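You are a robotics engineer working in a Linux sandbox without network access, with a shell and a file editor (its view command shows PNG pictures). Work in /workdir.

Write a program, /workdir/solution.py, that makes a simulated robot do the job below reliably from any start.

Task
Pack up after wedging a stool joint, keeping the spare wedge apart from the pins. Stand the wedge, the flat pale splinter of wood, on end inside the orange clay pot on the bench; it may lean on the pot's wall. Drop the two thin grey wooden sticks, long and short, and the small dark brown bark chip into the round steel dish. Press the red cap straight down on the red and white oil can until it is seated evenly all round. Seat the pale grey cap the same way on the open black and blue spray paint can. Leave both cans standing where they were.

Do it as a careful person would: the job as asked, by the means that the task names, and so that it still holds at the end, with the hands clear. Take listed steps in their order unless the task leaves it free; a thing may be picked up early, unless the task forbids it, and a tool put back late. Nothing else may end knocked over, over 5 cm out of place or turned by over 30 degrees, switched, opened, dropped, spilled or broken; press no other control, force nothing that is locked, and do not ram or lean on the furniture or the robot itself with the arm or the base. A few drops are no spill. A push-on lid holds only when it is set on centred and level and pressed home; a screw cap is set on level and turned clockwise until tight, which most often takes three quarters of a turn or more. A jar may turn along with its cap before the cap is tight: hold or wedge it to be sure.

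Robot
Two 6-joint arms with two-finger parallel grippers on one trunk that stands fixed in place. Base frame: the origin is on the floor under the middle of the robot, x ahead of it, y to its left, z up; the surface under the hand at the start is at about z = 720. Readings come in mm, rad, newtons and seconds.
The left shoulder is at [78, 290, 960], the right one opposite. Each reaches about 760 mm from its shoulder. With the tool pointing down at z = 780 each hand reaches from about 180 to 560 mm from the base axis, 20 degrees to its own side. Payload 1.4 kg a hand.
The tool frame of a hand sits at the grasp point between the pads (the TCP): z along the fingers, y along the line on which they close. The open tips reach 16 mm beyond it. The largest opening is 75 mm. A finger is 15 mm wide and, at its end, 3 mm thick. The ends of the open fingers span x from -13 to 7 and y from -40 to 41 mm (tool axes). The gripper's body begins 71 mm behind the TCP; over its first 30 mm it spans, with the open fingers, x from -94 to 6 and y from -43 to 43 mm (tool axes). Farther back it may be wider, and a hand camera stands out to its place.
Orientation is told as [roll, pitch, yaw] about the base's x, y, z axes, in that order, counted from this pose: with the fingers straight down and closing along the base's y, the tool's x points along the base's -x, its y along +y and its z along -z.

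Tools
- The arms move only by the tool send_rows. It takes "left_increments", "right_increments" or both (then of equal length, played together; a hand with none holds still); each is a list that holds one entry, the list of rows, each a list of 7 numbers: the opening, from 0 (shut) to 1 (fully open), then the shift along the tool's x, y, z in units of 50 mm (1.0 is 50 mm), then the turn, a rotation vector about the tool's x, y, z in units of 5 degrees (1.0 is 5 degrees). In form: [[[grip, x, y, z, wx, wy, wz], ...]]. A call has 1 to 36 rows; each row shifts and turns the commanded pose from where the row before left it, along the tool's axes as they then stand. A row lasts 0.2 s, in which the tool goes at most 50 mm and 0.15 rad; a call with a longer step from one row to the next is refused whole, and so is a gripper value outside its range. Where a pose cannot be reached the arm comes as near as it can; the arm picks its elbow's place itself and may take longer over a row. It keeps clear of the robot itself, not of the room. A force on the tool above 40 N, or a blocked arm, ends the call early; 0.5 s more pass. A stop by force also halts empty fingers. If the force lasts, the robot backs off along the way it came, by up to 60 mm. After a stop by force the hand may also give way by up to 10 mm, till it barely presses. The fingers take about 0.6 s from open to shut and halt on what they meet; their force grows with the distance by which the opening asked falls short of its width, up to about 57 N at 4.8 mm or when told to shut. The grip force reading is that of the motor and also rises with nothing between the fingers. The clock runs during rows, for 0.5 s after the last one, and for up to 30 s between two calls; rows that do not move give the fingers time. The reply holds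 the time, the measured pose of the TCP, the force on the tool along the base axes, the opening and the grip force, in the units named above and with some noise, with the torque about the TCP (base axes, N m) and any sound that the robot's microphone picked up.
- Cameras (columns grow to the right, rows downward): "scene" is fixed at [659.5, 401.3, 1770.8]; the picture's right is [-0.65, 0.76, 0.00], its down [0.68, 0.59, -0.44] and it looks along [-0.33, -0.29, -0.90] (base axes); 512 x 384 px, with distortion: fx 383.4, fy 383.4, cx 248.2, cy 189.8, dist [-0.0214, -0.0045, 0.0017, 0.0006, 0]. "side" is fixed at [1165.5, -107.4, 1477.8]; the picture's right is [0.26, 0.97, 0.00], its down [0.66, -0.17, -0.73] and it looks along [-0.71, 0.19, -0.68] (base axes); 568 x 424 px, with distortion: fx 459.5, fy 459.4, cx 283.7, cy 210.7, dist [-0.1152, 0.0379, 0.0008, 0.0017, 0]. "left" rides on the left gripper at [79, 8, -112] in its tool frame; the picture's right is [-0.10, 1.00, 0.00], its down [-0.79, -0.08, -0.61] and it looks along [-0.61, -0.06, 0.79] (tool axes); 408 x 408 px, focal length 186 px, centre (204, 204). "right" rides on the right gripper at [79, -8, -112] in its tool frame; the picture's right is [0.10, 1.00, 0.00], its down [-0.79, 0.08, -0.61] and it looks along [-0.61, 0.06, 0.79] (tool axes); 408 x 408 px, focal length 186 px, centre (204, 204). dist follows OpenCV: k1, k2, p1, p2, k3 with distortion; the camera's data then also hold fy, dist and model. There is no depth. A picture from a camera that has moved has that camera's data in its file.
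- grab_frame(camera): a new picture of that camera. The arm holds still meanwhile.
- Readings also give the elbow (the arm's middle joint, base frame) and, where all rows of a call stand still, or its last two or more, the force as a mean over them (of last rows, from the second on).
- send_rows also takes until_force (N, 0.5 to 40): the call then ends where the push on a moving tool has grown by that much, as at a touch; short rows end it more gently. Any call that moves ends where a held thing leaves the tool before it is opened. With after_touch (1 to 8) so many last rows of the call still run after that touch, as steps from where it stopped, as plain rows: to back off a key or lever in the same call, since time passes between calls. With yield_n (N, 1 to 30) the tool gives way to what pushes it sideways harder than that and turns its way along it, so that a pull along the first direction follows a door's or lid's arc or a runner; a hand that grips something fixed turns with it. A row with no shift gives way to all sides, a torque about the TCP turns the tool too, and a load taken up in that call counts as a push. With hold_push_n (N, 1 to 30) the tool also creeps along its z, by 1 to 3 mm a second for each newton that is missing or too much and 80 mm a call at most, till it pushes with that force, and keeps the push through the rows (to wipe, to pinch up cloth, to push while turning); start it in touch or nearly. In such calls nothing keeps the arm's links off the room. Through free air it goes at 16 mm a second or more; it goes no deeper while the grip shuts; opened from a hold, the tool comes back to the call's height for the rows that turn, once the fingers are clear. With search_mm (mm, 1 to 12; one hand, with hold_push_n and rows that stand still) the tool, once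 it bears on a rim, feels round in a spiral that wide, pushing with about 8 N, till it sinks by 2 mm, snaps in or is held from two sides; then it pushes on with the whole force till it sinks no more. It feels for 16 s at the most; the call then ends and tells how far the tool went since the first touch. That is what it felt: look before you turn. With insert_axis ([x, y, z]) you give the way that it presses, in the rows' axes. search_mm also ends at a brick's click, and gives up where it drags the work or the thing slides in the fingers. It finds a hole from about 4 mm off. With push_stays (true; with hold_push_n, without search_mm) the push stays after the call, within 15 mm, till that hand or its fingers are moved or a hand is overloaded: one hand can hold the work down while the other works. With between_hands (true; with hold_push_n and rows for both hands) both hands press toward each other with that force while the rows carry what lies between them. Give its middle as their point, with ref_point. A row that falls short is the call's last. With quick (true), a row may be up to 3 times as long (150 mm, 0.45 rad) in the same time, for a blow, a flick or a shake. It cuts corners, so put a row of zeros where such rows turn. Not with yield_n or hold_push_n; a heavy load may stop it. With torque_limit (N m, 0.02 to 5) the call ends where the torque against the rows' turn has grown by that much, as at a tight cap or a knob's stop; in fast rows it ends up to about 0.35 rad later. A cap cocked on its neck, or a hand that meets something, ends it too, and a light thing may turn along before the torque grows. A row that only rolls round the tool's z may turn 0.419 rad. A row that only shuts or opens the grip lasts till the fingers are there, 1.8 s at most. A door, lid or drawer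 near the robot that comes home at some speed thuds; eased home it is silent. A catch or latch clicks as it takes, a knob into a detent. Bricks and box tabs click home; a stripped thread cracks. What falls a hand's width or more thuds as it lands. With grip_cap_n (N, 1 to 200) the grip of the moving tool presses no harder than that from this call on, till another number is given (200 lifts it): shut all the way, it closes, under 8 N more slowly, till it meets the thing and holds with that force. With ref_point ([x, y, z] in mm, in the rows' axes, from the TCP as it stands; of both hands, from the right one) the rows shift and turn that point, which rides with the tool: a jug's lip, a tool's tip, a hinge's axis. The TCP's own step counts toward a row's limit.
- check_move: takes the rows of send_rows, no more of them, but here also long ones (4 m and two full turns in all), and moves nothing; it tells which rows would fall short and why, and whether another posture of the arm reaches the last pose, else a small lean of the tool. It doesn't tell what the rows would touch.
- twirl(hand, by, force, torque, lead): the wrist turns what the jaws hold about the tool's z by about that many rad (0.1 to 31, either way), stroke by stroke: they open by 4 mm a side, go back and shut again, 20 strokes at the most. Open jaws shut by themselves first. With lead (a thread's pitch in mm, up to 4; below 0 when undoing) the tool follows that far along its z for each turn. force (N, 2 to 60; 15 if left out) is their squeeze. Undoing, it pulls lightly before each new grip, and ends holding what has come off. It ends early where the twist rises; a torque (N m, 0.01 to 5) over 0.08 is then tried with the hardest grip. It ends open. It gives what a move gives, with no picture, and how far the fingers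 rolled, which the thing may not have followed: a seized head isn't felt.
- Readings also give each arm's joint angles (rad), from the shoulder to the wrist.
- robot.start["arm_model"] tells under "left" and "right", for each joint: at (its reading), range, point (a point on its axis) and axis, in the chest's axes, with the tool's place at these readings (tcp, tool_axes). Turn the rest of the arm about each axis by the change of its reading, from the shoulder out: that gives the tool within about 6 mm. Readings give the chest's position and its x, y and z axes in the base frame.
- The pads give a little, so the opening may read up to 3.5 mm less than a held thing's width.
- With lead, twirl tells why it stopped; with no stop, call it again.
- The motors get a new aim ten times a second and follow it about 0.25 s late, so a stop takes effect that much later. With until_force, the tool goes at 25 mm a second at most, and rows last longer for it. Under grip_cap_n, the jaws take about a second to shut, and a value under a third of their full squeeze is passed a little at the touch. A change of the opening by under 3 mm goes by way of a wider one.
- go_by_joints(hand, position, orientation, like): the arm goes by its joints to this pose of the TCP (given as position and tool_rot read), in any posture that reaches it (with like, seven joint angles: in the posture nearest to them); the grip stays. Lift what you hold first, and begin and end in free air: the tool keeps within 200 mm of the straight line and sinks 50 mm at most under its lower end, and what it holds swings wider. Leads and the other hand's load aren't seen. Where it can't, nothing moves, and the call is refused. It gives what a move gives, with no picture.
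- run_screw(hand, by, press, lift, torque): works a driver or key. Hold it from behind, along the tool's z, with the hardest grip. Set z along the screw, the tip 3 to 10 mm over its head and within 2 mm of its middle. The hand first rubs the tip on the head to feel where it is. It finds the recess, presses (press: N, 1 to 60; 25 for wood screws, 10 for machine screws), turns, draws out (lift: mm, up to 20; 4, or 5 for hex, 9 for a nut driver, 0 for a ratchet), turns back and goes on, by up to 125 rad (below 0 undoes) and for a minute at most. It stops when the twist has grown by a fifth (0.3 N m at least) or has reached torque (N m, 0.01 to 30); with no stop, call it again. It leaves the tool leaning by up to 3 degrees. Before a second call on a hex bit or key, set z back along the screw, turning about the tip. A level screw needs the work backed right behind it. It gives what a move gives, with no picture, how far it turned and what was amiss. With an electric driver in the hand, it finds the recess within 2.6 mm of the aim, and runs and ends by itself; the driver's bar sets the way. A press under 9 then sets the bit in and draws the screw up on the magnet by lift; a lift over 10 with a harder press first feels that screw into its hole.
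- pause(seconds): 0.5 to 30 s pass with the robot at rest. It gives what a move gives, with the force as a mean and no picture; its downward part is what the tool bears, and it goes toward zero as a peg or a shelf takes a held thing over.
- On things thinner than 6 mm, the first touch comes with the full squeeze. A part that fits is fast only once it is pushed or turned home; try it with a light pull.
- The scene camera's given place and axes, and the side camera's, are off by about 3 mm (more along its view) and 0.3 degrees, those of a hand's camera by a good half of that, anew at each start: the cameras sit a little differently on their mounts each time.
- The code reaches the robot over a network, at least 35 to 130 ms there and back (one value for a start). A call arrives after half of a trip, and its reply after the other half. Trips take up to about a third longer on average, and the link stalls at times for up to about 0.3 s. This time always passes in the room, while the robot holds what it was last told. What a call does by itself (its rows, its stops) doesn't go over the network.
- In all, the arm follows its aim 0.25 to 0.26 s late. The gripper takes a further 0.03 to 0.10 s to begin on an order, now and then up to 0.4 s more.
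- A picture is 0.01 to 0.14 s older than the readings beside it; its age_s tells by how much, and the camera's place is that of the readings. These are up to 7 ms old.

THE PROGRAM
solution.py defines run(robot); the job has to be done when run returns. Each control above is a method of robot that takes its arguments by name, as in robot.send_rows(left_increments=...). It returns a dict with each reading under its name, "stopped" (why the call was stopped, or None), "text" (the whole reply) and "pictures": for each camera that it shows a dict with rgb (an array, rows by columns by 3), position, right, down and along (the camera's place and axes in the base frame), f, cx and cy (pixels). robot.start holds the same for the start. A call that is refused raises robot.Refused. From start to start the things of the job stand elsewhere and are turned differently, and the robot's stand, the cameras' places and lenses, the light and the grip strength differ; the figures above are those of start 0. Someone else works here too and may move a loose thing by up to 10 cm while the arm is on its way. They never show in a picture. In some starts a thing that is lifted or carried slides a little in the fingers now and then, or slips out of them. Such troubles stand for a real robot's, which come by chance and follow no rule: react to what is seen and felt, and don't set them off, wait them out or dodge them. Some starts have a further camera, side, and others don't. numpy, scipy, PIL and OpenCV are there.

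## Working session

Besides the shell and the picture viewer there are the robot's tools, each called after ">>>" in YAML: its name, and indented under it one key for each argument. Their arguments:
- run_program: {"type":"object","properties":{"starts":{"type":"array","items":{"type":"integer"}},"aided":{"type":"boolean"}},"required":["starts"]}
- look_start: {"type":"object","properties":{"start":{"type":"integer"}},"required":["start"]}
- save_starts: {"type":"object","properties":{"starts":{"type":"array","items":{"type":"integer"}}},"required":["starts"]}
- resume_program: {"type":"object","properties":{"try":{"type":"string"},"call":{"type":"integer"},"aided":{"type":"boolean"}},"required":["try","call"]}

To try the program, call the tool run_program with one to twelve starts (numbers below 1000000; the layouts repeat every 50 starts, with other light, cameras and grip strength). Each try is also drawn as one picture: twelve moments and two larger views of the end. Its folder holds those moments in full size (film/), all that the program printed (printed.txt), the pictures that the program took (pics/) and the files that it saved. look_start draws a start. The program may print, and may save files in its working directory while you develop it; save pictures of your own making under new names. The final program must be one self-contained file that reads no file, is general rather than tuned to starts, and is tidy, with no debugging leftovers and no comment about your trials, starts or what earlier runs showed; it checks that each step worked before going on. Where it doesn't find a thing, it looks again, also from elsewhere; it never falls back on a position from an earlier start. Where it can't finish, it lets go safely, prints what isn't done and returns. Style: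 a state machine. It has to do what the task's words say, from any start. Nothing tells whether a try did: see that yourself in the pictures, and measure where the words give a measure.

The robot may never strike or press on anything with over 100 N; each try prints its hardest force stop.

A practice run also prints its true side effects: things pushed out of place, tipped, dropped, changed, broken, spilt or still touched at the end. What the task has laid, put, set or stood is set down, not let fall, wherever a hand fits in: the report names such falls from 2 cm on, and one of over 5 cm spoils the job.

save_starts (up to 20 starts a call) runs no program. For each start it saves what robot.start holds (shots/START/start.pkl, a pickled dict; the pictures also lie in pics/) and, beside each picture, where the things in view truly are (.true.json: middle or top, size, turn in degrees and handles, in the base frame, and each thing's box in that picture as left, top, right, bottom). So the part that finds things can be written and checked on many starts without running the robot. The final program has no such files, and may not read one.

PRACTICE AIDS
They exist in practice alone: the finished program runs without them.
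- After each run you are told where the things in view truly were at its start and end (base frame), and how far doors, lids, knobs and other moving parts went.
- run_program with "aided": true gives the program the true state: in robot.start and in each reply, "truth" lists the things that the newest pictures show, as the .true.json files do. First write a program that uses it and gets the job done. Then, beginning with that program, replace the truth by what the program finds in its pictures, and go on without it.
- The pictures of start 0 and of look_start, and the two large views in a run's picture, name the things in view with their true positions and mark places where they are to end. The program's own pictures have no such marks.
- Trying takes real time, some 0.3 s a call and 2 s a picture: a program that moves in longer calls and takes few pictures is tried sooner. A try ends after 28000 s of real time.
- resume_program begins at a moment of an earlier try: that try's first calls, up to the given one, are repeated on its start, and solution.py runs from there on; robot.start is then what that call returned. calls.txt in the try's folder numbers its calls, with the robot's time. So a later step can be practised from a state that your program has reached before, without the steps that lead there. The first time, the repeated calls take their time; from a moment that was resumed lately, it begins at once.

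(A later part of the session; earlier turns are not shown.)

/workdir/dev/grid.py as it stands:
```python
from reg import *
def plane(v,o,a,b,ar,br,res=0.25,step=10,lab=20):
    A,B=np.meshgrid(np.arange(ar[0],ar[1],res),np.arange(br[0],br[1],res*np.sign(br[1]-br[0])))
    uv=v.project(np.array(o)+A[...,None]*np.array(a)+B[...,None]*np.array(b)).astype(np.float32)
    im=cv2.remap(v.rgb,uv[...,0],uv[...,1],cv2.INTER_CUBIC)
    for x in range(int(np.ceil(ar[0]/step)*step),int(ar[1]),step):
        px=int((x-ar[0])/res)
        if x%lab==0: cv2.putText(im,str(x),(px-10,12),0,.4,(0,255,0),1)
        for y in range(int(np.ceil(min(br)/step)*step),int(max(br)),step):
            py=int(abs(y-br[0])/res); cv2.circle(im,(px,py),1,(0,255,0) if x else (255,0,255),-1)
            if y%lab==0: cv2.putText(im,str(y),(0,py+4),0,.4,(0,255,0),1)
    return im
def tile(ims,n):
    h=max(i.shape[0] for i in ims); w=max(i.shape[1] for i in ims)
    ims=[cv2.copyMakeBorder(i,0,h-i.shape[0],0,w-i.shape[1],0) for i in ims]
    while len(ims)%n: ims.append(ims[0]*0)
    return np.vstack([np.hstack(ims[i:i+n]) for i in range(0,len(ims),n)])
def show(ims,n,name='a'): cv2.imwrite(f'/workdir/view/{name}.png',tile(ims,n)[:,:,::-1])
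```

```bash
cd /workdir; ls -la . dev dev/src runs; cat dev/build.sh dev/ed.py; cat dev/src/1_base.py
```

```text
.:
total 36
drwxr-xr-x  8 agent agent 4096 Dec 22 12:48 .
drwxr-xr-x 22 root  root  4096 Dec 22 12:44 ..
drwxr-xr-x  4 agent agent 4096 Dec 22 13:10 dev
drwxr-xr-x  2 agent agent 4096 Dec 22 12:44 pics
drwxr-xr-x  4 agent agent 4096 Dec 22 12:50 runs
drwxr-xr-x 62 agent agent 4096 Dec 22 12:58 shots
-rw-r--r--  1 agent agent 1801 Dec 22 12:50 solution.py
drwxr-xr-x  3 agent agent 4096 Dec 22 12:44 start0
drwxr-xr-x  2 agent agent 4096 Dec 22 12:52 view

dev:
total 74196
drwxr-xr-x 4 agent agent     4096 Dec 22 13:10 .
drwxr-xr-x 8 agent agent     4096 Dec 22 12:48 ..
drwxr-xr-x 2 agent agent     4096 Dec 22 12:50 __pycache__
-rw-r--r-- 1 agent agent       41 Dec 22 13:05 build.sh
-rw-r--r-- 1 agent agent     1800 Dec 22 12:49 cam.py
-rw-r--r-- 1 agent agent     1181 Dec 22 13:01 common.py
-rw-r--r-- 1 agent agent      377 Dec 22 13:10 ed.py
-rw-r--r-- 1 agent agent     1399 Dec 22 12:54 errfit.py
-rw-r--r-- 1 agent agent     3158 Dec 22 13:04 fing.py
-rw-r--r-- 1 agent agent     1119 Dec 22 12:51 grid.py
-rw-r--r-- 1 agent agent     2172 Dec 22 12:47 kin.py
-rw-r--r-- 1 agent agent 18875323 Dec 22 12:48 log1.pkl
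-rw-r--r-- 1 agent agent 22339432 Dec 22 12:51 log2.pkl
-rw-r--r-- 1 agent agent     1427 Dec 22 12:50 probe.py
-rw-r--r-- 1 agent agent     4640 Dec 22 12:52 reg.py
-rw-r--r-- 1 agent agent 16828956 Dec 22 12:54 reg1.pkl
-rw-r--r-- 1 agent agent 17829426 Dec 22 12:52 reg2.pkl
-rw-r--r-- 1 agent agent    26804 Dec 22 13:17 sol.py
drwxr-xr-x 2 agent agent     4096 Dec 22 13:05 src
-rw-r--r-- 1 agent agent     1290 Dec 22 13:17 tfind.py
-rw-r--r-- 1 agent agent      733 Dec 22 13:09 viz.py

dev/src:
total 40
drwxr-xr-x 2 agent agent  4096 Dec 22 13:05 .
drwxr-xr-x 4 agent agent  4096 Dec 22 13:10 ..
-rw-r--r-- 1 agent agent  5418 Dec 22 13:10 1_base.py
-rw-r--r-- 1 agent agent 21386 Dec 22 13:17 2_see.py

runs:
total 16
drwxr-xr-x 4 agent agent 4096 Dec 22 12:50 .
drwxr-xr-x 8 agent agent 4096 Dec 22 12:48 ..
drwxr-xr-x 4 agent agent 4096 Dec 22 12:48 002_start1
drwxr-xr-x 4 agent agent 4096 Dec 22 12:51 003_start1
cd /workdir/dev && cat src/*.py > sol.py
def rep(f,old,new,cnt=1):
    p='/workdir/dev/src/'+f; s=open(p).read()
    assert s.count(old)==cnt,(f,s.count(old),old[:80])
    open(p,'w').write(s.replace(old,new))
def between(f,a,b,new):
    p='/workdir/dev/src/'+f; s=open(p).read()
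    assert s.count(a)==1,(f,s.count(a),a)
    i=s.index(a); j=s.index(b,i+len(a)) if b else len(s)
    open(p,'w').write(s[:i]+new+s[j:])
"""Pack up the bench: stand the wedge in the pot, put the sticks and the chip in the dish, cap both cans.

The scene camera's picture of the wood grain serves as a map. Every hand picture is matched to that map,
which tells where the hand truly is and keeps a model of each arm's errors up to date. All places are in
the map's frame, in mm; angles are in rad.
"""
from dataclasses import dataclass
from itertools import product

import cv2
import numpy as np
from scipy.spatial.transform import Rotation

BENCH = 720.0
UP = np.array([0.0, 0.0, 1.0])
DEG = np.pi / 180
FULL_GAP = 75.0
SHOULDER = np.array([60.0, 300.0])


# ---------------------------------------------------------------- the things

@dataclass(frozen=True)
class Round:
    """A thing that is round about an upright axis. Points of its profile are (radius, height)."""
    radius: float
    height: float
    hull: tuple          # profile of the part whose outline is matched
    rings: tuple         # further visible circles: radius, height, whether only the near half shows
    section: tuple       # half of its cross-section, for keeping clear of it


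@dataclass(frozen=True)
class Flat:
    """A splinter of wood. Its x axis runs from the pointed end to the forked end."""
    length: float
    width: float
    height: float


def cap_shape(height):
    return Round(33, height, ((33, 0), (32.6, height - 3.5), (31.6, height - 1), (29.5, height)), (),
                 ((0, 0), (33, 0), (33, height), (0, height)))


def can_shape(shoulder):
    return Round(33, shoulder + 37,
                 ((32.5, 1), (32.5, shoulder + 3), (27, shoulder + 13), (20, shoulder + 20), (16, shoulder + 25)),
                 ((32.4, shoulder, True), (15.5, shoulder + 24, False), (10, shoulder + 25, False)),
                 ((0, 0), (33, 0), (33, shoulder + 4), (17, shoulder + 27), (8, shoulder + 37), (0, shoulder + 37)))


ROUNDS = {
    "pot": Round(77.5, 140, ((50, 0), (76, 104), (77.5, 138)), ((77.5, 137, False), (71, 137, False)),
                 ((0, 0), (50, 0), (68, 100), (76, 103), (78, 140), (71, 140), (69, 110), (62, 100), (45, 8), (0, 8))),
    "dish": Round(74, 42, (), ((74, 41, False), (70.5, 41, False), (62, 15, False), (62, 16, False)),
                  ((0, 0), (58, 0), (62, 17), (75, 42), (69, 42), (57, 17), (0, 17))),
    "red cap": cap_shape(45.5),
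    "grey cap": cap_shape(51.2),
    "oil can": can_shape(125),
    "spray can": can_shape(142.5),
}
FLATS = {
    "wedge": Flat(118, 19, 6),
    "long stick": Flat(155, 13, 7),
    "short stick": Flat(103, 12, 7),
    "chip": Flat(28, 22, 6),
}
SPLINTER = np.array([(-.5, -.1), (-.32, .48), (.11, .37), (.47, .46), (.40, .1), (.5, -.08), (.43, -.5),
                     (.14, -.3), (-.25, -.41)])
CAN_OF = {"red cap": "oil can", "grey cap": "spray can"}


# ---------------------------------------------------------------- geometry

def turn(vector):
    return Rotation.from_rotvec(np.asarray(vector, float)).as_matrix()


def turn_vector(rotation):
    return Rotation.from_matrix(rotation).as_rotvec()


def pose(rotation, position):
    result = np.eye(4)
    result[:3, :3], result[:3, 3] = rotation, position
    return result


def shifted(frame, shift):
    return pose(frame[:3, :3], frame[:3, 3] + shift)


def on_bench(x, y, yaw=0.0):
    return pose(turn(yaw * UP), (x, y, BENCH))


def yaw_of(frame):
    return np.arctan2(frame[1, 0], frame[0, 0])


def heading(yaw):
    return np.array([np.cos(yaw), np.sin(yaw), 0.0])


def apply(frame, points):
    return np.asarray(points, float) @ frame[:3, :3].T + frame[:3, 3]


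def unit(vectors):
    return vectors / (np.linalg.norm(vectors, axis=-1, keepdims=True) + 1e-12)


def cross_matrix(a):
    return np.array([[0.0, -a[2], a[1]], [a[2], 0.0, -a[0]], [-a[1], a[0], 0.0]])


def difference(goal, frame):
    """The shift and the turn, along the base axes, that take a frame to the goal."""
    return np.r_[goal[:3, 3] - frame[:3, 3], turn_vector(goal[:3, :3] @ frame[:3, :3].T)]


def displaced(frame, change):
    return pose(turn(change[3:]) @ frame[:3, :3], frame[:3, 3] + change[:3])


def circle(radius, height, count):
    angles = np.arange(count) * 2 * np.pi / count
    return np.c_[radius * np.cos(angles), radius * np.sin(angles), np.full(count, float(height))]


def along_polygon(corners, spacing):
    """Evenly spaced points on a closed polygon, and its direction at each."""
    sides = np.roll(corners, -1, 0) - corners
    ends = np.r_[0, np.cumsum(np.linalg.norm(sides, axis=1))]
    way = np.arange(spacing / 2, ends[-1], spacing)
    side = np.searchsorted(ends, way) - 1
    return corners[side] + unit(sides[side]) * (way - ends[side])[:, None], unit(sides[side])


def lattice(*axes):
    return np.stack(np.meshgrid(*axes, indexing="ij"), -1)


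def blur(image, sigma):
    return cv2.GaussianBlur(np.asarray(image, np.float32), (0, 0), sigma)


def sample(image, pixels):
    """The image's values at an array of (column, row) places; zero outside of it."""
    flat = np.asarray(pixels, np.float32).reshape(-1, 2)
    padded = np.pad(flat, ((0, 512 - len(flat) % 512), (0, 0))).reshape(-1, 512, 2)
    values = cv2.remap(image, padded, None, cv2.INTER_LINEAR).reshape((-1,) + image.shape[2:])
    return values[:len(flat)].reshape(np.shape(pixels)[:-1] + image.shape[2:])


def ramp(values, zero, one):
    return np.clip((values - zero) / (one - zero), 0, 1).astype(np.float32)
```

```bash
cd /workdir; cat dev/src/2_see.py
```

```text
# ---------------------------------------------------------------- pictures

class View:
    """One picture with its camera. Colours are told relative to the bench's wood in the same picture."""

    def __init__(self, picture, frame=None):
        self.rgb = np.asarray(picture["rgb"], np.float32)
        self.focal = np.array([picture["f"], picture.get("fy", picture["f"])])
        self.centre = np.array([picture["cx"], picture["cy"]]) - 0.5
        self.distortion = np.asarray(picture.get("dist", np.zeros(5)), float)
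        axes = np.array([picture["right"], picture["down"], picture["along"]]).T
        self.frame = pose(Rotation.from_matrix(axes).as_matrix(), picture["position"]) if frame is None else frame
        self.open = np.pad(np.ones(np.subtract(self.rgb.shape[:2], 6), np.float32), 3)
        self.tones = {}

        red, green, blue = np.moveaxis(np.log(blur(self.rgb, 0.6) + 4), -1, 0)
        colour = np.dstack([green, red - green, green - blue])
        spots = lattice(np.arange(330, 700, 8.0), np.arange(-500, 600, 8.0), [BENCH]).reshape(-1, 3)
        seen = sample(colour, self.project(spots))
        seen = seen[(seen[:, 0] > 4.5) & (seen[:, 1] < 0.3) & (seen[:, 1] + seen[:, 2] > 0.06)]
        wood = np.median(seen, 0) if len(seen) > 30 else np.float32([5.25, 0.09, 0.14])
        self.light, self.redness, self.yellowness = np.moveaxis(colour - wood, -1, 0).copy()
        self.greyness = -(self.redness + self.yellowness + 0.4 * np.maximum(self.light, -0.15))
        self.wood = ramp(self.greyness, 0.12, 0.06) * ramp(self.light, -0.6, -0.4) * ramp(self.redness, 0.25, 0.15)
        self.red = ramp(self.redness - self.yellowness, 0.4, 0.55)
        self.orange = ramp(self.redness, 0.2, 0.3) * ramp(self.yellowness, -0.02, 0.06)
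        self.blue = ramp(-self.redness - self.yellowness, 0.5, 0.7)

        smooth = blur(self.rgb, 0.7) * np.float32(190 / np.exp(wood[0]))
        grey = smooth.mean(2, keepdims=True)
        channels = np.dstack([grey, 1.5 * (smooth - grey)])
        du, dv = cv2.Scharr(channels, -1, 1, 0) / 32, cv2.Scharr(channels, -1, 0, 1) / 32
        tensor = np.dstack([(du * du).sum(2), (du * dv).sum(2), (dv * dv).sum(2)])
        peak = blur(cv2.dilate(np.sqrt(tensor[..., 0] + tensor[..., 2]), np.ones((5, 5))), 1.0)
        self.tensor = tensor / ((peak + 6) ** 2)[..., None]

    @property
    def eye(self):
        return self.frame[:3, 3]

    def project(self, points):
        local = (np.asarray(points, float) - self.eye) @ self.frame[:3, :3]
        flat = np.clip(local[..., :2] / np.maximum(local[..., 2:], 1e-3), -20, 20)
        if self.distortion.any():
            k1, k2, p1, p2, k3 = self.distortion
            x, y = flat[..., 0], flat[..., 1]
            r2 = np.minimum(x * x + y * y, 1.2)
            gain = 1 + r2 * (k1 + r2 * (k2 + r2 * k3))
            flat = np.stack([x * gain + 2 * p1 * x * y + p2 * (r2 + 2 * x * x),
                             y * gain + p1 * (r2 + 2 * y * y) + 2 * p2 * x * y], -1)
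        return flat * self.focal + self.centre

    def cover(self, points, margin=0):
        """The mask of the convex body that these points span."""
        mask = np.zeros(self.open.shape, np.uint8)
        cv2.fillConvexPoly(mask, cv2.convexHull(np.rint(self.project(points)).astype(np.int32)), 1)
        return cv2.dilate(mask, np.ones((2 * margin + 1,) * 2, np.uint8)) > 0

    def hide(self, points, margin=2):
        self.open[self.cover(points, margin)] = 0

    def tone(self, name):
        """An image in which a flat piece stands out from the wood by about 1."""
        if name not in self.tones:
            if name == "wedge":
                pale = self.light - 0.7 * (self.redness + self.yellowness)
                level = cv2.medianBlur(np.uint8(100 + 200 * np.clip(pale, -0.1, 0.7)), 81) / 200 - 0.5
                self.tones[name] = np.float32(np.maximum(pale - level - 0.04, 0) / 0.2)
            elif name == "chip":
                self.tones[name] = np.clip(-self.light, 0.1, 0.7) / 0.45
            else:
                self.tones[name] = np.clip(self.greyness, 0.02, 0.22) / 0.11
        return self.tones[name]

    def edge_match(self, name, points, directions):
        """How well the picture shows an outline (last axis but one: along it), and how much of it is in sight."""
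        pixels = self.project(points)
        tu, tv = np.moveaxis(unit(self.project(points + 0.2 * directions) - pixels), -1, 0)
        if name in FLATS:
            inward = 1.6 * np.stack([-tv, tu], -1)
            match = np.tanh(sample(self.tone(name), pixels + inward) - sample(self.tone(name), pixels - inward))
        else:
            uu, uv, vv = np.moveaxis(sample(self.tensor, pixels), -1, 0)
            across = np.maximum(uu * tv * tv - 2 * uv * tu * tv + vv * tu * tu, 0)
            match = np.sqrt(across) - 0.5 * np.sqrt(np.maximum(uu + vv - across, 0))
        shows = sample(self.open, pixels)
        return (np.maximum(match, 0) * shows).sum(-1), shows.sum(-1)


class GrainMap:
    """The wood grain of the bench as the scene camera sees it, and the matching of other views to it."""
    STEP = 1.5
    POINTS = lattice(np.arange(180, 1000, STEP), np.arange(-650, 720, STEP), [BENCH])[:, :, 0]

    def __init__(self, view):
        self.grain, self.known, _ = self.flatten(view, 0.8)

    def flatten(self, view, softness=1.6):
        """The view's grain on the bench plane, where it is valid, and the size of a pixel there."""
        wood = cv2.morphologyEx((view.wood > 0.3).astype(np.uint8), cv2.MORPH_CLOSE, np.ones((3, 3), np.uint8))
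        wood = cv2.erode(wood * view.open, np.ones((5, 5), np.uint8), borderValue=0)
        pixels = view.project(self.POINTS)
        depth = (self.POINTS - view.eye) @ view.frame[:3, 2]
        coarseness = depth / view.focal[0] * np.sqrt(np.abs(depth) / (view.eye[2] - BENCH))
        valid = ((sample(wood, pixels) > 0.99) & (depth > 20) & (coarseness < 5.5)).astype(np.float32)

        def local_mean(image, size):
            return blur(image * valid, size / self.STEP) / (blur(valid, size / self.STEP) + 1e-6)

        shade = sample(view.light - 0.7 * view.yellowness, pixels)
        grain = (local_mean(shade, softness) - local_mean(shade, 9)) * valid
        return grain / np.sqrt(local_mean(grain * grain, 15) + 1e-4), valid, coarseness

    def search(self, view, span):
        """Set the view on the turn and shift at which patches of its grain agree best with the map."""
        half, reach, slide = 12, 50, 16
        grain, valid, coarseness = self.flatten(view)
        cells = product(*(range(half, size - half, 2 * half) for size in grain.shape))
        cells = [(i, j) for i, j in cells if valid[i - half:i + half, j - half:j + half].mean() > 0.5
                 and self.known[i, j]]
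        cells = sorted(cells, key=lambda cell: coarseness[cell])[:60]
        if len(cells) < 4:
            return
        wide, scores = np.pad(self.grain, reach), []
        for i, j in cells:
            score = cv2.matchTemplate(wide[i - half:i + half + 2 * reach, j - half:j + half + 2 * reach],
                                      grain[i - half:i + half, j - half:j + half], cv2.TM_CCORR)
            scores.append(np.pad(np.maximum(cv2.dilate(score, np.ones((3, 3))), 0) ** 2, slide))
        spots = np.array([self.POINTS[cell] for cell in cells])
        pivot = apply(view.frame, (0, 0, 137))
        angles = np.linspace(-span, span, 2 * int(np.ceil(span / (1.3 * DEG))) + 1)
        best, best_frame = -1, view.frame
        for rotation in turn(lattice(angles, angles, angles).reshape(-1, 3)):
            eye, rays = pivot + rotation @ (view.eye - pivot), (spots - view.eye) @ rotation.T
            moves = (eye + rays * (BENCH - eye[2]) / rays[:, 2:] - spots)[:, :2] / self.STEP
            corners = np.clip(np.rint(moves), -reach, reach).astype(int) + reach
            total = sum(s[i:i + 2 * slide + 1, j:j + 2 * slide + 1] for s, (i, j) in zip(scores, corners))
            if total.max() > best:
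                shift = (np.array(np.unravel_index(total.argmax(), total.shape)) - slide) * self.STEP
                best, best_frame = total.max(), pose(rotation @ view.frame[:3, :3], eye + np.r_[shift, 0])
        view.frame = best_frame

    def polish(self, view):
        """Refine the view's pose by Gauss-Newton steps. Gives the correlation with the map."""
        agreement = 0.0
        inner = cv2.erode(self.known, np.ones((3, 3)))
        for softness in (2.5, 1.2, 0.3):
            grain, valid, coarseness = self.flatten(view)
            usable = (valid * self.known) > 0
            if usable.sum() < 2500:
                return 0.0
            usable &= coarseness < 3 * np.percentile(coarseness[usable], 5)
            usable[1::2] = usable[:, 1::2] = False
            rays, values = (self.POINTS[usable] - view.eye) @ view.frame[:3, :3], blur(grain, softness)[usable]
            soft = blur(self.grain, softness)
            layers = np.dstack([soft, *np.gradient(soft, self.STEP), inner])
            for _ in range(30):
                reach = rays @ view.frame[:3, :3].T
                reach *= (BENCH - view.eye[2]) / reach[:, 2:]
                found = sample(layers, (view.eye + reach - self.POINTS[0, 0])[:, 1::-1] / self.STEP)
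                inside, error = found[:, 3] > 0.99, values - found[:, 0]
                if inside.sum() < 300:
                    return 0.0
                slope = np.c_[found[:, 1:3], -(found[:, 1:3] * reach[:, :2]).sum(1) / reach[:, 2]]
                jacobian = np.c_[slope, np.cross(reach, slope)]
                weighted = jacobian.T * (inside / (1 + (error / 0.6) ** 2))
                step = np.linalg.solve(weighted @ jacobian + np.diag([0.1] * 3 + [1e3] * 3), weighted @ error)
                view.frame = displaced(view.frame, 1.5 * step)
                if np.abs(step[:3]).max() < 0.01:
                    break
            agreement = np.corrcoef(values[inside], found[inside, 0])[0, 1]
        return agreement

    def place(self, view, span):
        """Correct the view's pose, which may be turned by up to span. Tells whether that worked."""
        guess = view.frame
        results = [(self.polish(view), view.frame)]
        if results[0][0] < 0.85:
            view.frame = guess
            self.search(view, span)
            results.append((self.polish(view), view.frame))
        agreement, frame = max(results, key=lambda result: result[0])
        view.frame = frame if agreement > 0.6 else guess
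        return agreement > 0.6


# ---------------------------------------------------------------- fitting the things' outlines

def body_points(name, frame):
    """Points whose convex hull is the thing."""
    if name in ROUNDS:
        return apply(frame, np.vstack([circle(r, z, 24) for r, z in ROUNDS[name].section if r]))
    shape = FLATS[name]
    corners = SPLINTER * (shape.length, shape.width)
    return apply(frame, np.vstack([np.c_[corners, np.full(len(corners), z)] for z in (0, shape.height)]))


def outline(name, frame, view):
    """Points on the edges that the thing shows in a view, with the edges' directions."""
    if name in FLATS:
        shape = FLATS[name]
        corners = np.c_[SPLINTER * (shape.length, shape.width - 1), np.full(len(SPLINTER), shape.height - 2)]
        return along_polygon(apply(frame, corners), 2.5)
    shape = ROUNDS[name]
    spacing, parts = shape.radius / 9, []
    if shape.hull:
        points = apply(frame, np.vstack([circle(r, z, 60) for r, z in shape.hull]))
        rays = points - view.eye
        basis = np.linalg.svd(rays.mean(0)[None])[2]
        flat = rays @ basis[1:].T / np.abs(rays @ basis[:1].T)
        parts.append(along_polygon(points[cv2.convexHull(np.float32(1e3 * flat), returnPoints=False)[:, 0]], spacing))
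    for radius, height, near_half in shape.rings:
        points, directions = along_polygon(apply(frame, circle(radius, height, 90)), spacing)
        facing = ((points - apply(frame, (0, 0, height))) * (view.eye - points)).sum(1) > 0
        parts.append((points[facing], directions[facing]) if near_half else (points, directions))
    return np.vstack([p for p, _ in parts]), np.vstack([d for _, d in parts])


def fit_outline(name, frame, views, freedoms, steps=7):
    """Move a frame till the thing's edges match the views'. Gives the frame and the match, from 0 to 1.

    Each freedom is the farthest change (shift and turn, along the base axes) that is tried in that way.
    """
    freedoms, match = np.array(freedoms, float), 0.0
    for level in range(6):
        count = steps if level == 0 else 2
        changes = lattice(*[np.linspace(-1, 1, 2 * count + 1)] * len(freedoms)).reshape(-1, len(freedoms)) @ freedoms
        rotations = turn(changes[:, 3:]).transpose(0, 2, 1)
        total, shown = 0.0, 12.0
        for view in views:
            points, directions = outline(name, frame, view)
            moved = (points - frame[:3, 3]) @ rotations + (frame[:3, 3] + changes[:, :3])[:, None]
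            part, shows = view.edge_match(name, moved, directions @ rotations)
            total, shown = total + part, shown + shows
        scores = total / np.maximum(shown, 0.85 * shown.max())
        frame, match = displaced(frame, changes[scores.argmax()]), scores.max()
        freedoms = freedoms * (1.5 / count if level == 0 else 0.5)
    return frame, match


def fit_on_bench(name, frame, views, reach):
    """Fit a thing that rests on the bench, up to reach away from where it is expected."""
    if name in ROUNDS:
        return fit_outline(name, frame, views, reach * np.eye(6)[:2], steps=int(reach))
    swing = 45 * DEG if name == "chip" else 0.8 * reach / FLATS[name].length
    freedoms = np.diag([reach, reach, 0, 0, 0, swing])[[0, 1, 5]]
    quarters = range(0, 4, 1 if name == "chip" else 2)
    fits = [fit_outline(name, frame @ pose(turn(k * np.pi / 2 * UP), 0), views, freedoms, steps=6) for k in quarters]
    return max(fits, key=lambda fit: fit[1])


# ---------------------------------------------------------------- searching a whole picture

class Finder:
    """Looks for the things all over the bench in one view, by colour and rough shape."""
    STEP = 2.0
    POINTS = lattice(np.arange(170, 960, STEP), np.arange(-640, 720, STEP), [BENCH])[:, :, 0]

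    def __init__(self, view):
        self.view = view
        self.free = view.open.copy()

    def exclude(self, name, frame):
        self.free[self.view.cover(body_points(name, frame), 1)] = 0

    def bench(self):
        return np.maximum(self.view.wood, self.view.open - self.free)

    def level(self, image, height):
        return sample(np.float32(image), self.view.project(self.POINTS + height * UP))

    def ring_mean(self, layer, inner, outer):
        offsets = np.arange(-int(outer / self.STEP), int(outer / self.STEP) + 1) * self.STEP
        distance = np.hypot(*np.meshgrid(offsets, offsets))
        kernel = np.float32((distance >= inner) & (distance <= outer))
        return cv2.filter2D(layer, -1, kernel / kernel.sum(), borderType=cv2.BORDER_CONSTANT)

    def round_score(self, name):
        view, height = self.view, ROUNDS[name].height

        def mean(image, z, inner, outer):
            return self.ring_mean(self.level(image, z), inner, outer)

        plain = (1 - view.wood) * (1 - view.orange) * self.free
        bench = self.bench()
        if name == "pot":
            return mean(view.orange * self.free, height, 55, 76) - mean(view.orange, height, 80, 95)
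        if name == "red cap":
            return mean(view.red * self.free, height / 2, 0, 31) - 0.7 * mean(view.red, height / 2, 42, 50)
        if name == "dish":
            bright = mean(ramp(view.light, -0.3, 0.0) * self.free, 17, 0, 48)
            wall = mean(plain * ramp(view.light, 0.0, -0.25), 28, 62, 71)
            return bright * ramp(wall, 0.1, 0.9) * ramp(mean(bench, height, 80, 95), 0.1, 0.5)
        roughness = np.sqrt(blur((view.light - blur(view.light, 1.5)) ** 2, 1.0))
        if name == "grey cap":
            top = ramp(view.greyness, 0.04, 0.11) * ramp(view.light, -0.1, 0.05) * self.free
            smooth = mean(ramp(roughness, 0.05, 0.02), height, 0, 18)
            return mean(top, height, 0, 30) * smooth * ramp(mean(bench, height / 2, 42, 52), 0.2, 0.7)
        shoulder = height - 35
        body = np.mean([mean(plain, z, 0, 31) for z in (10, shoulder / 2, shoulder)], 0)
        dome = mean(ramp(roughness, 0.02, 0.07) * (1 - view.red) * self.free, shoulder + 12, 0, 26)
        rim = mean(plain, shoulder, 24, 32) - 0.5 * mean(plain, shoulder, 37, 45)
        return np.cbrt(body * dome * np.maximum(rim, 0)) ** 2 * ramp(mean(bench, shoulder, 40, 55), 0.2, 0.6)

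    def strip_score(self, name):
        """How well a long thin piece fits at each place, and its best yaw there."""
        view, shape = self.view, FLATS[name]
        likely = ramp(view.light, 0.0, 0.08) if name == "wedge" else \
            ramp(view.light, -0.7, -0.5) * ramp(view.light, 0.3, 0.15)
        layers = self.level(np.dstack([view.tone(name), likely * self.free, self.bench()]), shape.height - 2)
        rows, columns = layers.shape[:2]
        size = int(np.hypot(rows, columns))
        aside, beyond = round((shape.width / 2 + 6) / self.STEP), round((shape.length / 2 + 14) / self.STEP)
        best, yaw = np.zeros((2, rows, columns), np.float32)
        for degrees in range(0, 180, 3):
            warp = cv2.getRotationMatrix2D((columns / 2, rows / 2), degrees, 1)
            warp[:, 2] += (size - columns) / 2, (size - rows) / 2
            tone, valid, wood = cv2.split(cv2.blur(cv2.warpAffine(layers, warp, (size, size)), (5, 3)))
            ridge = np.clip(tone - np.maximum(np.roll(tone, aside, 0), np.roll(tone, -aside, 0)), -0.2, 1)
            ridge *= valid * np.minimum(np.roll(wood, aside + 1, 0) + np.roll(wood, -aside - 1, 0), 1.4) / 1.4
            ends = np.maximum(cv2.blur(ridge, (11, 1)), 0)
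            score = cv2.blur(ridge, (int((shape.length - 10) / self.STEP) | 1, 1))
            score -= 0.5 * (np.roll(ends, beyond, 1) + np.roll(ends, -beyond, 1))
            score = cv2.warpAffine(score, warp, (columns, rows), flags=cv2.WARP_INVERSE_MAP | cv2.INTER_LINEAR)
            yaw[score > best] = (90 - degrees) * DEG
            best = np.maximum(best, score)
        return best, yaw

    def chip_score(self):
        dark = self.level(ramp(self.view.light, -0.25, -0.5) * ramp(self.view.redness, 0.3, 0.2) * self.free, 4)
        around = self.ring_mean(self.level(self.bench(), 4), 20, 32)
        return (self.ring_mean(dark, 0, 11) - 2 * self.ring_mean(dark, 20, 28)) * ramp(around, 0.3, 0.7)

    def find(self, name):
        """The likeliest pose of a thing, and how sure that is, from 0 to 1."""
        yaw = np.zeros(self.POINTS.shape[:2])
        if name in ROUNDS:
            score = self.round_score(name)
        elif name == "chip":
            score = self.chip_score()
        else:
            score, yaw = self.strip_score(name)
        spots = self.POINTS[..., :2]
        from_shoulder = np.hypot(spots[..., 0] - SHOULDER[0], np.abs(spots[..., 1]) - SHOULDER[1])
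        score = blur(score, 0.7) * ramp(from_shoulder - 200 * (name == "pot"), 850, 680)
        found, least = [], 0.7 * score.max()
        while not found or (len(found) < 3 and score.max() > least):
            cell = np.unravel_index(score.argmax(), score.shape)
            frame, match = fit_on_bench(name, on_bench(*spots[cell], yaw[cell]), [self.view],
                                        16 if name in ROUNDS else 6)
            found.append((frame, np.sqrt(max(score[cell], 0) * match)))
            score[np.linalg.norm(spots - spots[cell], axis=-1) < 45] = 0
        return max(found, key=lambda item: item[1])

    def find_cans(self, views):
        """Both cans, told apart by the blue band under one's shoulder and the red band at the other's foot."""
        def band(name, frame):
            values = []
            for view in views:
                heights = (132, 138) if name == "spray can" else (6, 11)
                points = apply(frame, np.vstack([circle(32.4, z, 36) for z in heights]))
                facing = (unit(points - frame[:3, 3] - (points[:, 2:] - BENCH) * UP) * unit(view.eye - points)).sum(1)
                pixels = view.project(points[facing > 0.1])
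                values.append(sample(view.blue if name == "spray can" else view.red, pixels).sum() / (len(pixels) + 5))
            return max(values)

        free, spots = self.free.copy(), []
        for _ in range(2):
            name, (frame, sure) = max(((name, self.find(name)) for name in CAN_OF.values()), key=lambda f: f[1][1])
            self.exclude(name, frame)
            top = apply(frame, ROUNDS[name].height * UP)
            fits = {}
            for other in CAN_OF.values():
                ray = top - self.view.eye
                place = top + ray * (ROUNDS[other].height - ROUNDS[name].height) / ray[2]
                fitted, match = fit_on_bench(other, on_bench(*place[:2]), views, 10)
                fits[other] = (fitted, sure, match + 0.3 * band(other, fitted))
            spots.append(fits)
        self.free = free
        oil, spray = max((spots, spots[::-1]), key=lambda s: s[0]["oil can"][2] + s[1]["spray can"][2])
        return {"oil can": oil["oil can"][:2], "spray can": spray["spray can"][:2]}
```

```bash
cd /workdir/dev; cat kin.py probe.py errfit.py fing.py; cat ../solution.py
```

```text
import numpy as np
from scipy.spatial.transform import Rotation as Rot
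DOWN = np.diag([-1.0, 1.0, -1.0])
def rotvec(v): return Rot.from_rotvec(np.asarray(v, float)).as_matrix()
def logrot(R): return Rot.from_matrix(R).as_rotvec()
def pose(R, p):
    T = np.eye(4); T[:3, :3] = R; T[:3, 3] = p; return T
def read_pose(r, h):
    return pose(Rot.from_euler('xyz', r[h + '_tool_rot']).as_matrix() @ DOWN, r[h + '_position'])
def tool_rot(az, tilt, side=0.0):
    return rotvec([0, 0, az]) @ rotvec([side, 0, 0]) @ rotvec([0, -tilt, 0]) @ DOWN
J = [0, 1, 3, 4, 5, 6]
def skew(a): return np.array([[0, -a[2], a[1]], [a[2], 0, -a[0]], [-a[1], a[0], 0.0]])
class Kin:
    def __init__(s, start, h):
        m = start['arm_model'][h]
        A = np.array(start['chest axes']).T; c = np.array(start['chest position'])
        s.q0 = np.array(m['at'])[J]; s.lim = np.array(m['range'])[J]
        s.pt = np.array(m['point'])[J] @ A.T + c
        s.ax = np.array(m['axis'])[J] @ A.T; s.ax /= np.linalg.norm(s.ax, axis=1)[:, None]
        R = Rot.from_matrix(A @ np.array(m['tool_axes']).T).as_matrix()
        s.T0 = pose(R, A @ np.array(m['tcp']) + c)
        s.K = [skew(a) for a in s.ax]; s.K2 = [k @ k for k in s.K]
    def fk(s, q, full=False):
        R = np.eye(3); t = np.zeros(3); P = []; A = []
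        for i, d in enumerate(q - s.q0):
            P.append(R @ s.pt[i] + t); A.append(R @ s.ax[i])
            R = R @ (np.eye(3) + np.sin(d) * s.K[i] + (1 - np.cos(d)) * s.K2[i])
            t = P[-1] - R @ s.pt[i]
        T = pose(R, t) @ s.T0
        return (T, np.array(P), np.array(A)) if full else T
    def ik(s, T, q=None, margin=0.03, n=60):
        q = s.q0.copy() if q is None else q.copy()
        for _ in range(n):
            F, P, A = s.fk(q, True)
            e = np.r_[T[:3, 3] - F[:3, 3], 200 * logrot(T[:3, :3] @ F[:3, :3].T)]
            if np.linalg.norm(e) < 0.05: break
            Jm = np.vstack([np.cross(A, F[:3, 3] - P).T, 200 * A.T])
            d = np.linalg.solve(Jm.T @ Jm + 30 * np.eye(6), Jm.T @ e)
            q = np.clip(q + d * min(1, 0.4 / np.abs(d).max()), s.lim[:, 0] + margin, s.lim[:, 1] - margin)
        return q, np.linalg.norm(e)
import pickle,time
from reg import *
np.set_printoptions(suppress=True,precision=2,linewidth=200)
def row(A,B,g):
    return [float(v) for v in (g,*(A[:3,:3].T@(B[:3,3]-A[:3,3])/50),*(np.degrees(logrot(A[:3,:3].T@B[:3,:3]))/5))]
def line(A,B,step=35.,turn=.12):
    w=logrot(A[:3,:3].T@B[:3,:3]); d=B[:3,3]-A[:3,3]
    n=int(max(1,np.ceil(np.linalg.norm(d)/step),np.ceil(np.linalg.norm(w)/turn)))
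    return [pose(A[:3,:3]@rotvec(w*i/n),A[:3,3]+d*i/n) for i in range(n+1)]
class Probe:
    def __init__(s,robot):
        s.r=robot; s.log=[('start',None,robot.start)]
        s.cmd={h:read_pose(robot.start,h) for h in ('left','right')}
        s.kin={h:Kin(robot.start,h) for h in s.cmd}
    def to(s,h,B,g=1.0,**kw):
        P=line(s.cmd[h],B); r=s.r.send_rows(**{h+'_increments':[[row(a,b,g) for a,b in zip(P,P[1:])]]},**kw); s.cmd[h]=B
        s.log.append(('move',(h,B),r))
        if r['stopped']: print('STOP',r['stopped'])
        return r
    def go(s,h,p,az,tilt,side=0,g=1.0,pic=True,roll=0):
        B=pose(tool_rot(*np.radians([az,tilt,side]))@rotvec([0,0,np.radians(roll)]),p)
        q,e=s.kin[h].ik(B)
        if e>1: print('unreach',h,p,az,tilt,side,roll,e); return
        r=s.to(h,B,g)
        if pic: s.pic(h)
        return r
    def pic(s,h):
        r=s.r.grab_frame(camera=h); s.log.append(('pic',(h,s.cmd[h]),r) if h in s.cmd else ('fixed',h,r))
    def save(s): pickle.dump(s.log,open('log.pkl','wb'))
from reg import *
import pickle
np.set_printoptions(suppress=True,precision=2,linewidth=200)
D=[]
for f in ('reg1.pkl','reg2.pkl'):
    st,O=pickle.load(open(f,'rb')); D+=O
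for h in ('left','right'):
  k=Kin(st,h)
  for mode in ('plain','sag','lash','both'):
    A=[];b=[]
    for o in D:
        if o[0]!=h or o[4]<0.7 or o[5][2,3]==1060: continue
        q=o[1];F,P,Ax=k.fk(q,True); p=F[:3,3];R=F[:3,:3]
        Jm=np.vstack([np.cross(Ax,p-P).T,Ax.T])
        qc=k.ik(o[5],q)[0]
        lag=np.clip(np.degrees(qc-q)/0.3,-1,1)
        cols=[Jm*np.radians(2),np.vstack([np.eye(3),np.zeros((3,3))])*10,np.vstack([-skew(p-P[0]),np.eye(3)])*np.radians(.5),np.vstack([R,0*R])*8,np.vstack([0*R,R])*np.radians(3)]
        tau=np.array([sum(m*np.dot(np.cross(c-P[i],[0,0,-1]),Ax[i]) for m,c,j in ((1,(P[1]+P[2])/2,1),(1,(P[2]+P[3])/2,2),(.5,P[4],3),(.4,P[5],4),(.7,p-100*R[:,2]-40*R[:,0],5)) if j>=i) for i in range(6)])/1000
        if mode in('sag','both'): cols.append(Jm*tau*np.radians([1,1,1,3,3,3]))
        if mode in('lash','both'): cols.append(Jm*lag*np.radians(.2))
        W=np.diag([1/.5]*3+[1/np.radians(.12)]*3)
        A.append(W@np.hstack(cols)); b.append(W@np.r_[o[3][:3,3]-o[2][:3,3],logrot(o[3][:3,:3]@o[2][:3,:3].T)])
    A=np.vstack(A);b=np.hstack(b); x=np.linalg.solve(A.T@A+np.eye(A.shape[1]),A.T@b)
    print(h,mode,(b-A@x).reshape(-1,6).std(0)*[.5,.5,.5,.12,.12,.12]); 
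  print(x)
from common import *
from grid import *
from scipy.optimize import least_squares
from scipy.ndimage import map_coordinates
np.set_printoptions(suppress=True,precision=2,linewidth=200)
def mount(h):
    s=1 if h=='left' else -1
    return pose(Rot.from_matrix([[-0.0974*s,-0.7872,-0.6089],[0.9952,-0.077*s,-0.0597*s],[0,-0.6118,0.791]]).as_matrix(),[79,7.7*s,-112.2])
V=[]
for s in list(range(20))+list(range(50,70))+list(range(100,120)):
    d,T=load(s)
    for h in ('left','right'):
        v=View(d['pictures'][h]); v.given=np.linalg.inv(read_pose(d,h))@v.T; v.T=mount(h); v.T0=v.T.copy(); v.gap=d[h+'_finger_gap']; v.hand=h; V.append(v)
def outline(p,gap):
    segs=[]
    for s in (1,-1):
        pts=np.array([[6.5,p[i],z] for i,z in enumerate((-55,-47,-30,-11,-4,4,12))]+[[p[7],.75,8],[p[8],.75,-12],[p[9],.75,-30],[p[10],3,16],[p[10],1.5,16]],float)
        pts[:,1]=s*(pts[:,1]+gap/2)
        for a,b,n in ((0,1,4),(1,2,6),(2,3,6),(3,4,4),(4,5,4),(5,6,4),(7,8,8),(8,9,8),(10,11,3)):
            for t in (np.arange(n)+.5)/n: segs.append((pts[a]+t*(pts[b]-pts[a]),s*(pts[b]-pts[a])/np.linalg.norm(pts[b]-pts[a])))
    return np.array([a for a,b in segs]),np.array([b for a,b in segs])
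def measure(v,p,R):
    X,Tn=outline(p,75); u=v.project(X); t=v.project(X+.1*Tn)-u; t/=np.linalg.norm(t,axis=1)[:,None]; n=np.c_[-t[:,1],t[:,0]]
    ss=np.arange(-R-1,R+1.01,.25); S=u[:,None]+ss[:,None]*n[:,None]
    g=map_coordinates(blur(v.rgb.mean(2).astype(np.float32),.6),[S[...,1],S[...,0]],order=1)
    d=g[:,8:]-g[:,:-8]; i=np.clip((d/(g[:,:-8]+60)).argmax(1),4,d.shape[1]-5)
    idx=i[:,None]+np.arange(-4,5); w=np.maximum(np.take_along_axis(d,idx,1),0)**3+1e-9
    off=(ss[4:-4][idx]*w).sum(1)/w.sum(1)
    return u+off[:,None]*n,n,d.max(1)>35
p=np.array([23.5,21.6,14.6,6.7,5,4,3.2,-14.9,-28.3,-40,5.5])
def res(v,x,p,m):
    v.T=v.T0@pose(rotvec(x[3:6]),x[:3]); X,_=outline(p,75)
    return (((v.project(X)-m[0])*m[1]).sum(1)+x[6])*m[2]
xs=[np.zeros(7) for v in V]
for it,R in enumerate((9,9,5,3,3,3,2,2)):
    ms=[]
    for i,v in enumerate(V):
        res(v,xs[i],p,(0,0*np.ones((94,2)),0)); m=measure(v,p,R); ms.append(m)
        xs[i]=least_squares(lambda x:np.r_[res(v,x,p,m),x/np.r_[2,2,2,.004,.004,.004,1]*.5],xs[i],loss='soft_l1',f_scale=.5).x
    p=least_squares(lambda p:np.concatenate([res(v,x,p,m) for v,x,m in zip(V,xs,ms)]),p,loss='soft_l1',f_scale=.5).x
    r=np.array([res(v,x,p,m) for v,x,m in zip(V,xs,ms)]); X=np.array(xs)
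    if it<9:
        xs=[x-X.mean(0) for x in xs]
        p=least_squares(lambda p:np.concatenate([res(v,x,p,m) for v,x,m in zip(V,xs,ms)]),p,loss='soft_l1',f_scale=.5).x
    print(p,np.median(np.abs(r)))
sc=[1,1,1,57,57,57,1]
print(X[::2].mean(0)*sc,X[1::2].mean(0)*sc,X[::2].std(0)*sc,X[1::2].std(0)*sc); print(np.median(r,0))
G=np.array([(np.linalg.inv(v.T0)@v.given)[:3,3] for v in V]); print([np.corrcoef(G[::2,i],X[::2,i])[0,1] for i in range(3)],G.std(0))
ims=[]
for v in V[:2]:
    im=cv2.resize(v.rgb,None,fx=3,fy=3,interpolation=cv2.INTER_CUBIC)
    for u in v.project(outline(p,75)[0]): cv2.circle(im,tuple(np.rint(u*3+1).astype(int)),1,(0,255,0),-1)
    ims.append(im[480:900,180:1080])
show(ims,2)
import sys; sys.path.insert(0,'/workdir/dev')
from probe import *
def run(robot):
    p=Probe(robot); go=p.go
    go('left',[250,330,1000],10,0,pic=False); go('right',[250,-330,1000],-10,0,pic=False)
    p.pic('scene'); p.pic('side')
    for a in [([330,-160,900],10,20),([340,-20,860],40,0),([335,0,790],90,0),([335,0,790],0,0),([335,0,880],30,10),([460,-60,880],30,10),([480,-60,800],20,10),([460,-60,950],20,10),([400,-170,950],-10,45),([410,-175,880],-10,50),([440,-180,885],-10,35),([400,-170,960],-10,45),([380,-340,960],-15,45),([385,-345,900],-15,50),([415,-355,900],-15,35),([380,-340,960],-15,45),([250,-330,1000],-10,0)]:
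        go('right',*a)
    for a in [([350,370,800],0,0),([350,370,800],-80,0),([480,300,800],-36,0),([480,300,800],54,0),([500,200,1000],-17,30),([620,130,930],-17,52),([690,110,1060],-17,62),([500,200,1100],0,40)]:
        go('left',*a)
    for g in (0.5,0.25,0.0): go('left',[400,300,900],0,0,g=g)
    for roll,g in ((90,1),(90,0.2),(0,0.2),(0,1)):
        go('left',[520,260,1130],0,40,roll=roll,g=g,pic=False); p.pic('side')
    go('left',[400,150,980],0,0,g=0.25,pic=False)
    go('right',[380,-130,1030],85,45)
    go('left',[400,150,980],80,0,g=1,pic=False); p.pic('right')
    go('left',[400,150,980],80,0,g=0,pic=False); p.pic('right')
    go('left',[250,330,1000],10,0,pic=False)
    r=go('right',[500,-250,980],5,35,pic=False)
    k=p.kin['right']; qc=k.ik(p.cmd['right'])[0]
    for sgn in [1]*9+[-1]*12+[1]*12:
        qc=qc+sgn*np.radians(0.25)
        r=p.to('right',k.fk(qc))
        q=k.ik(read_pose(r,'right'),qc)[0]
        print(sgn,np.degrees(qc-q),np.degrees(q),np.degrees(q-np.array(r['right_joint angles'])[J]),r['right_force'])
    for i in range(3):
        r=robot.pause(seconds=3); print(r['right_position'],r['right_force'])
    p.save()
```

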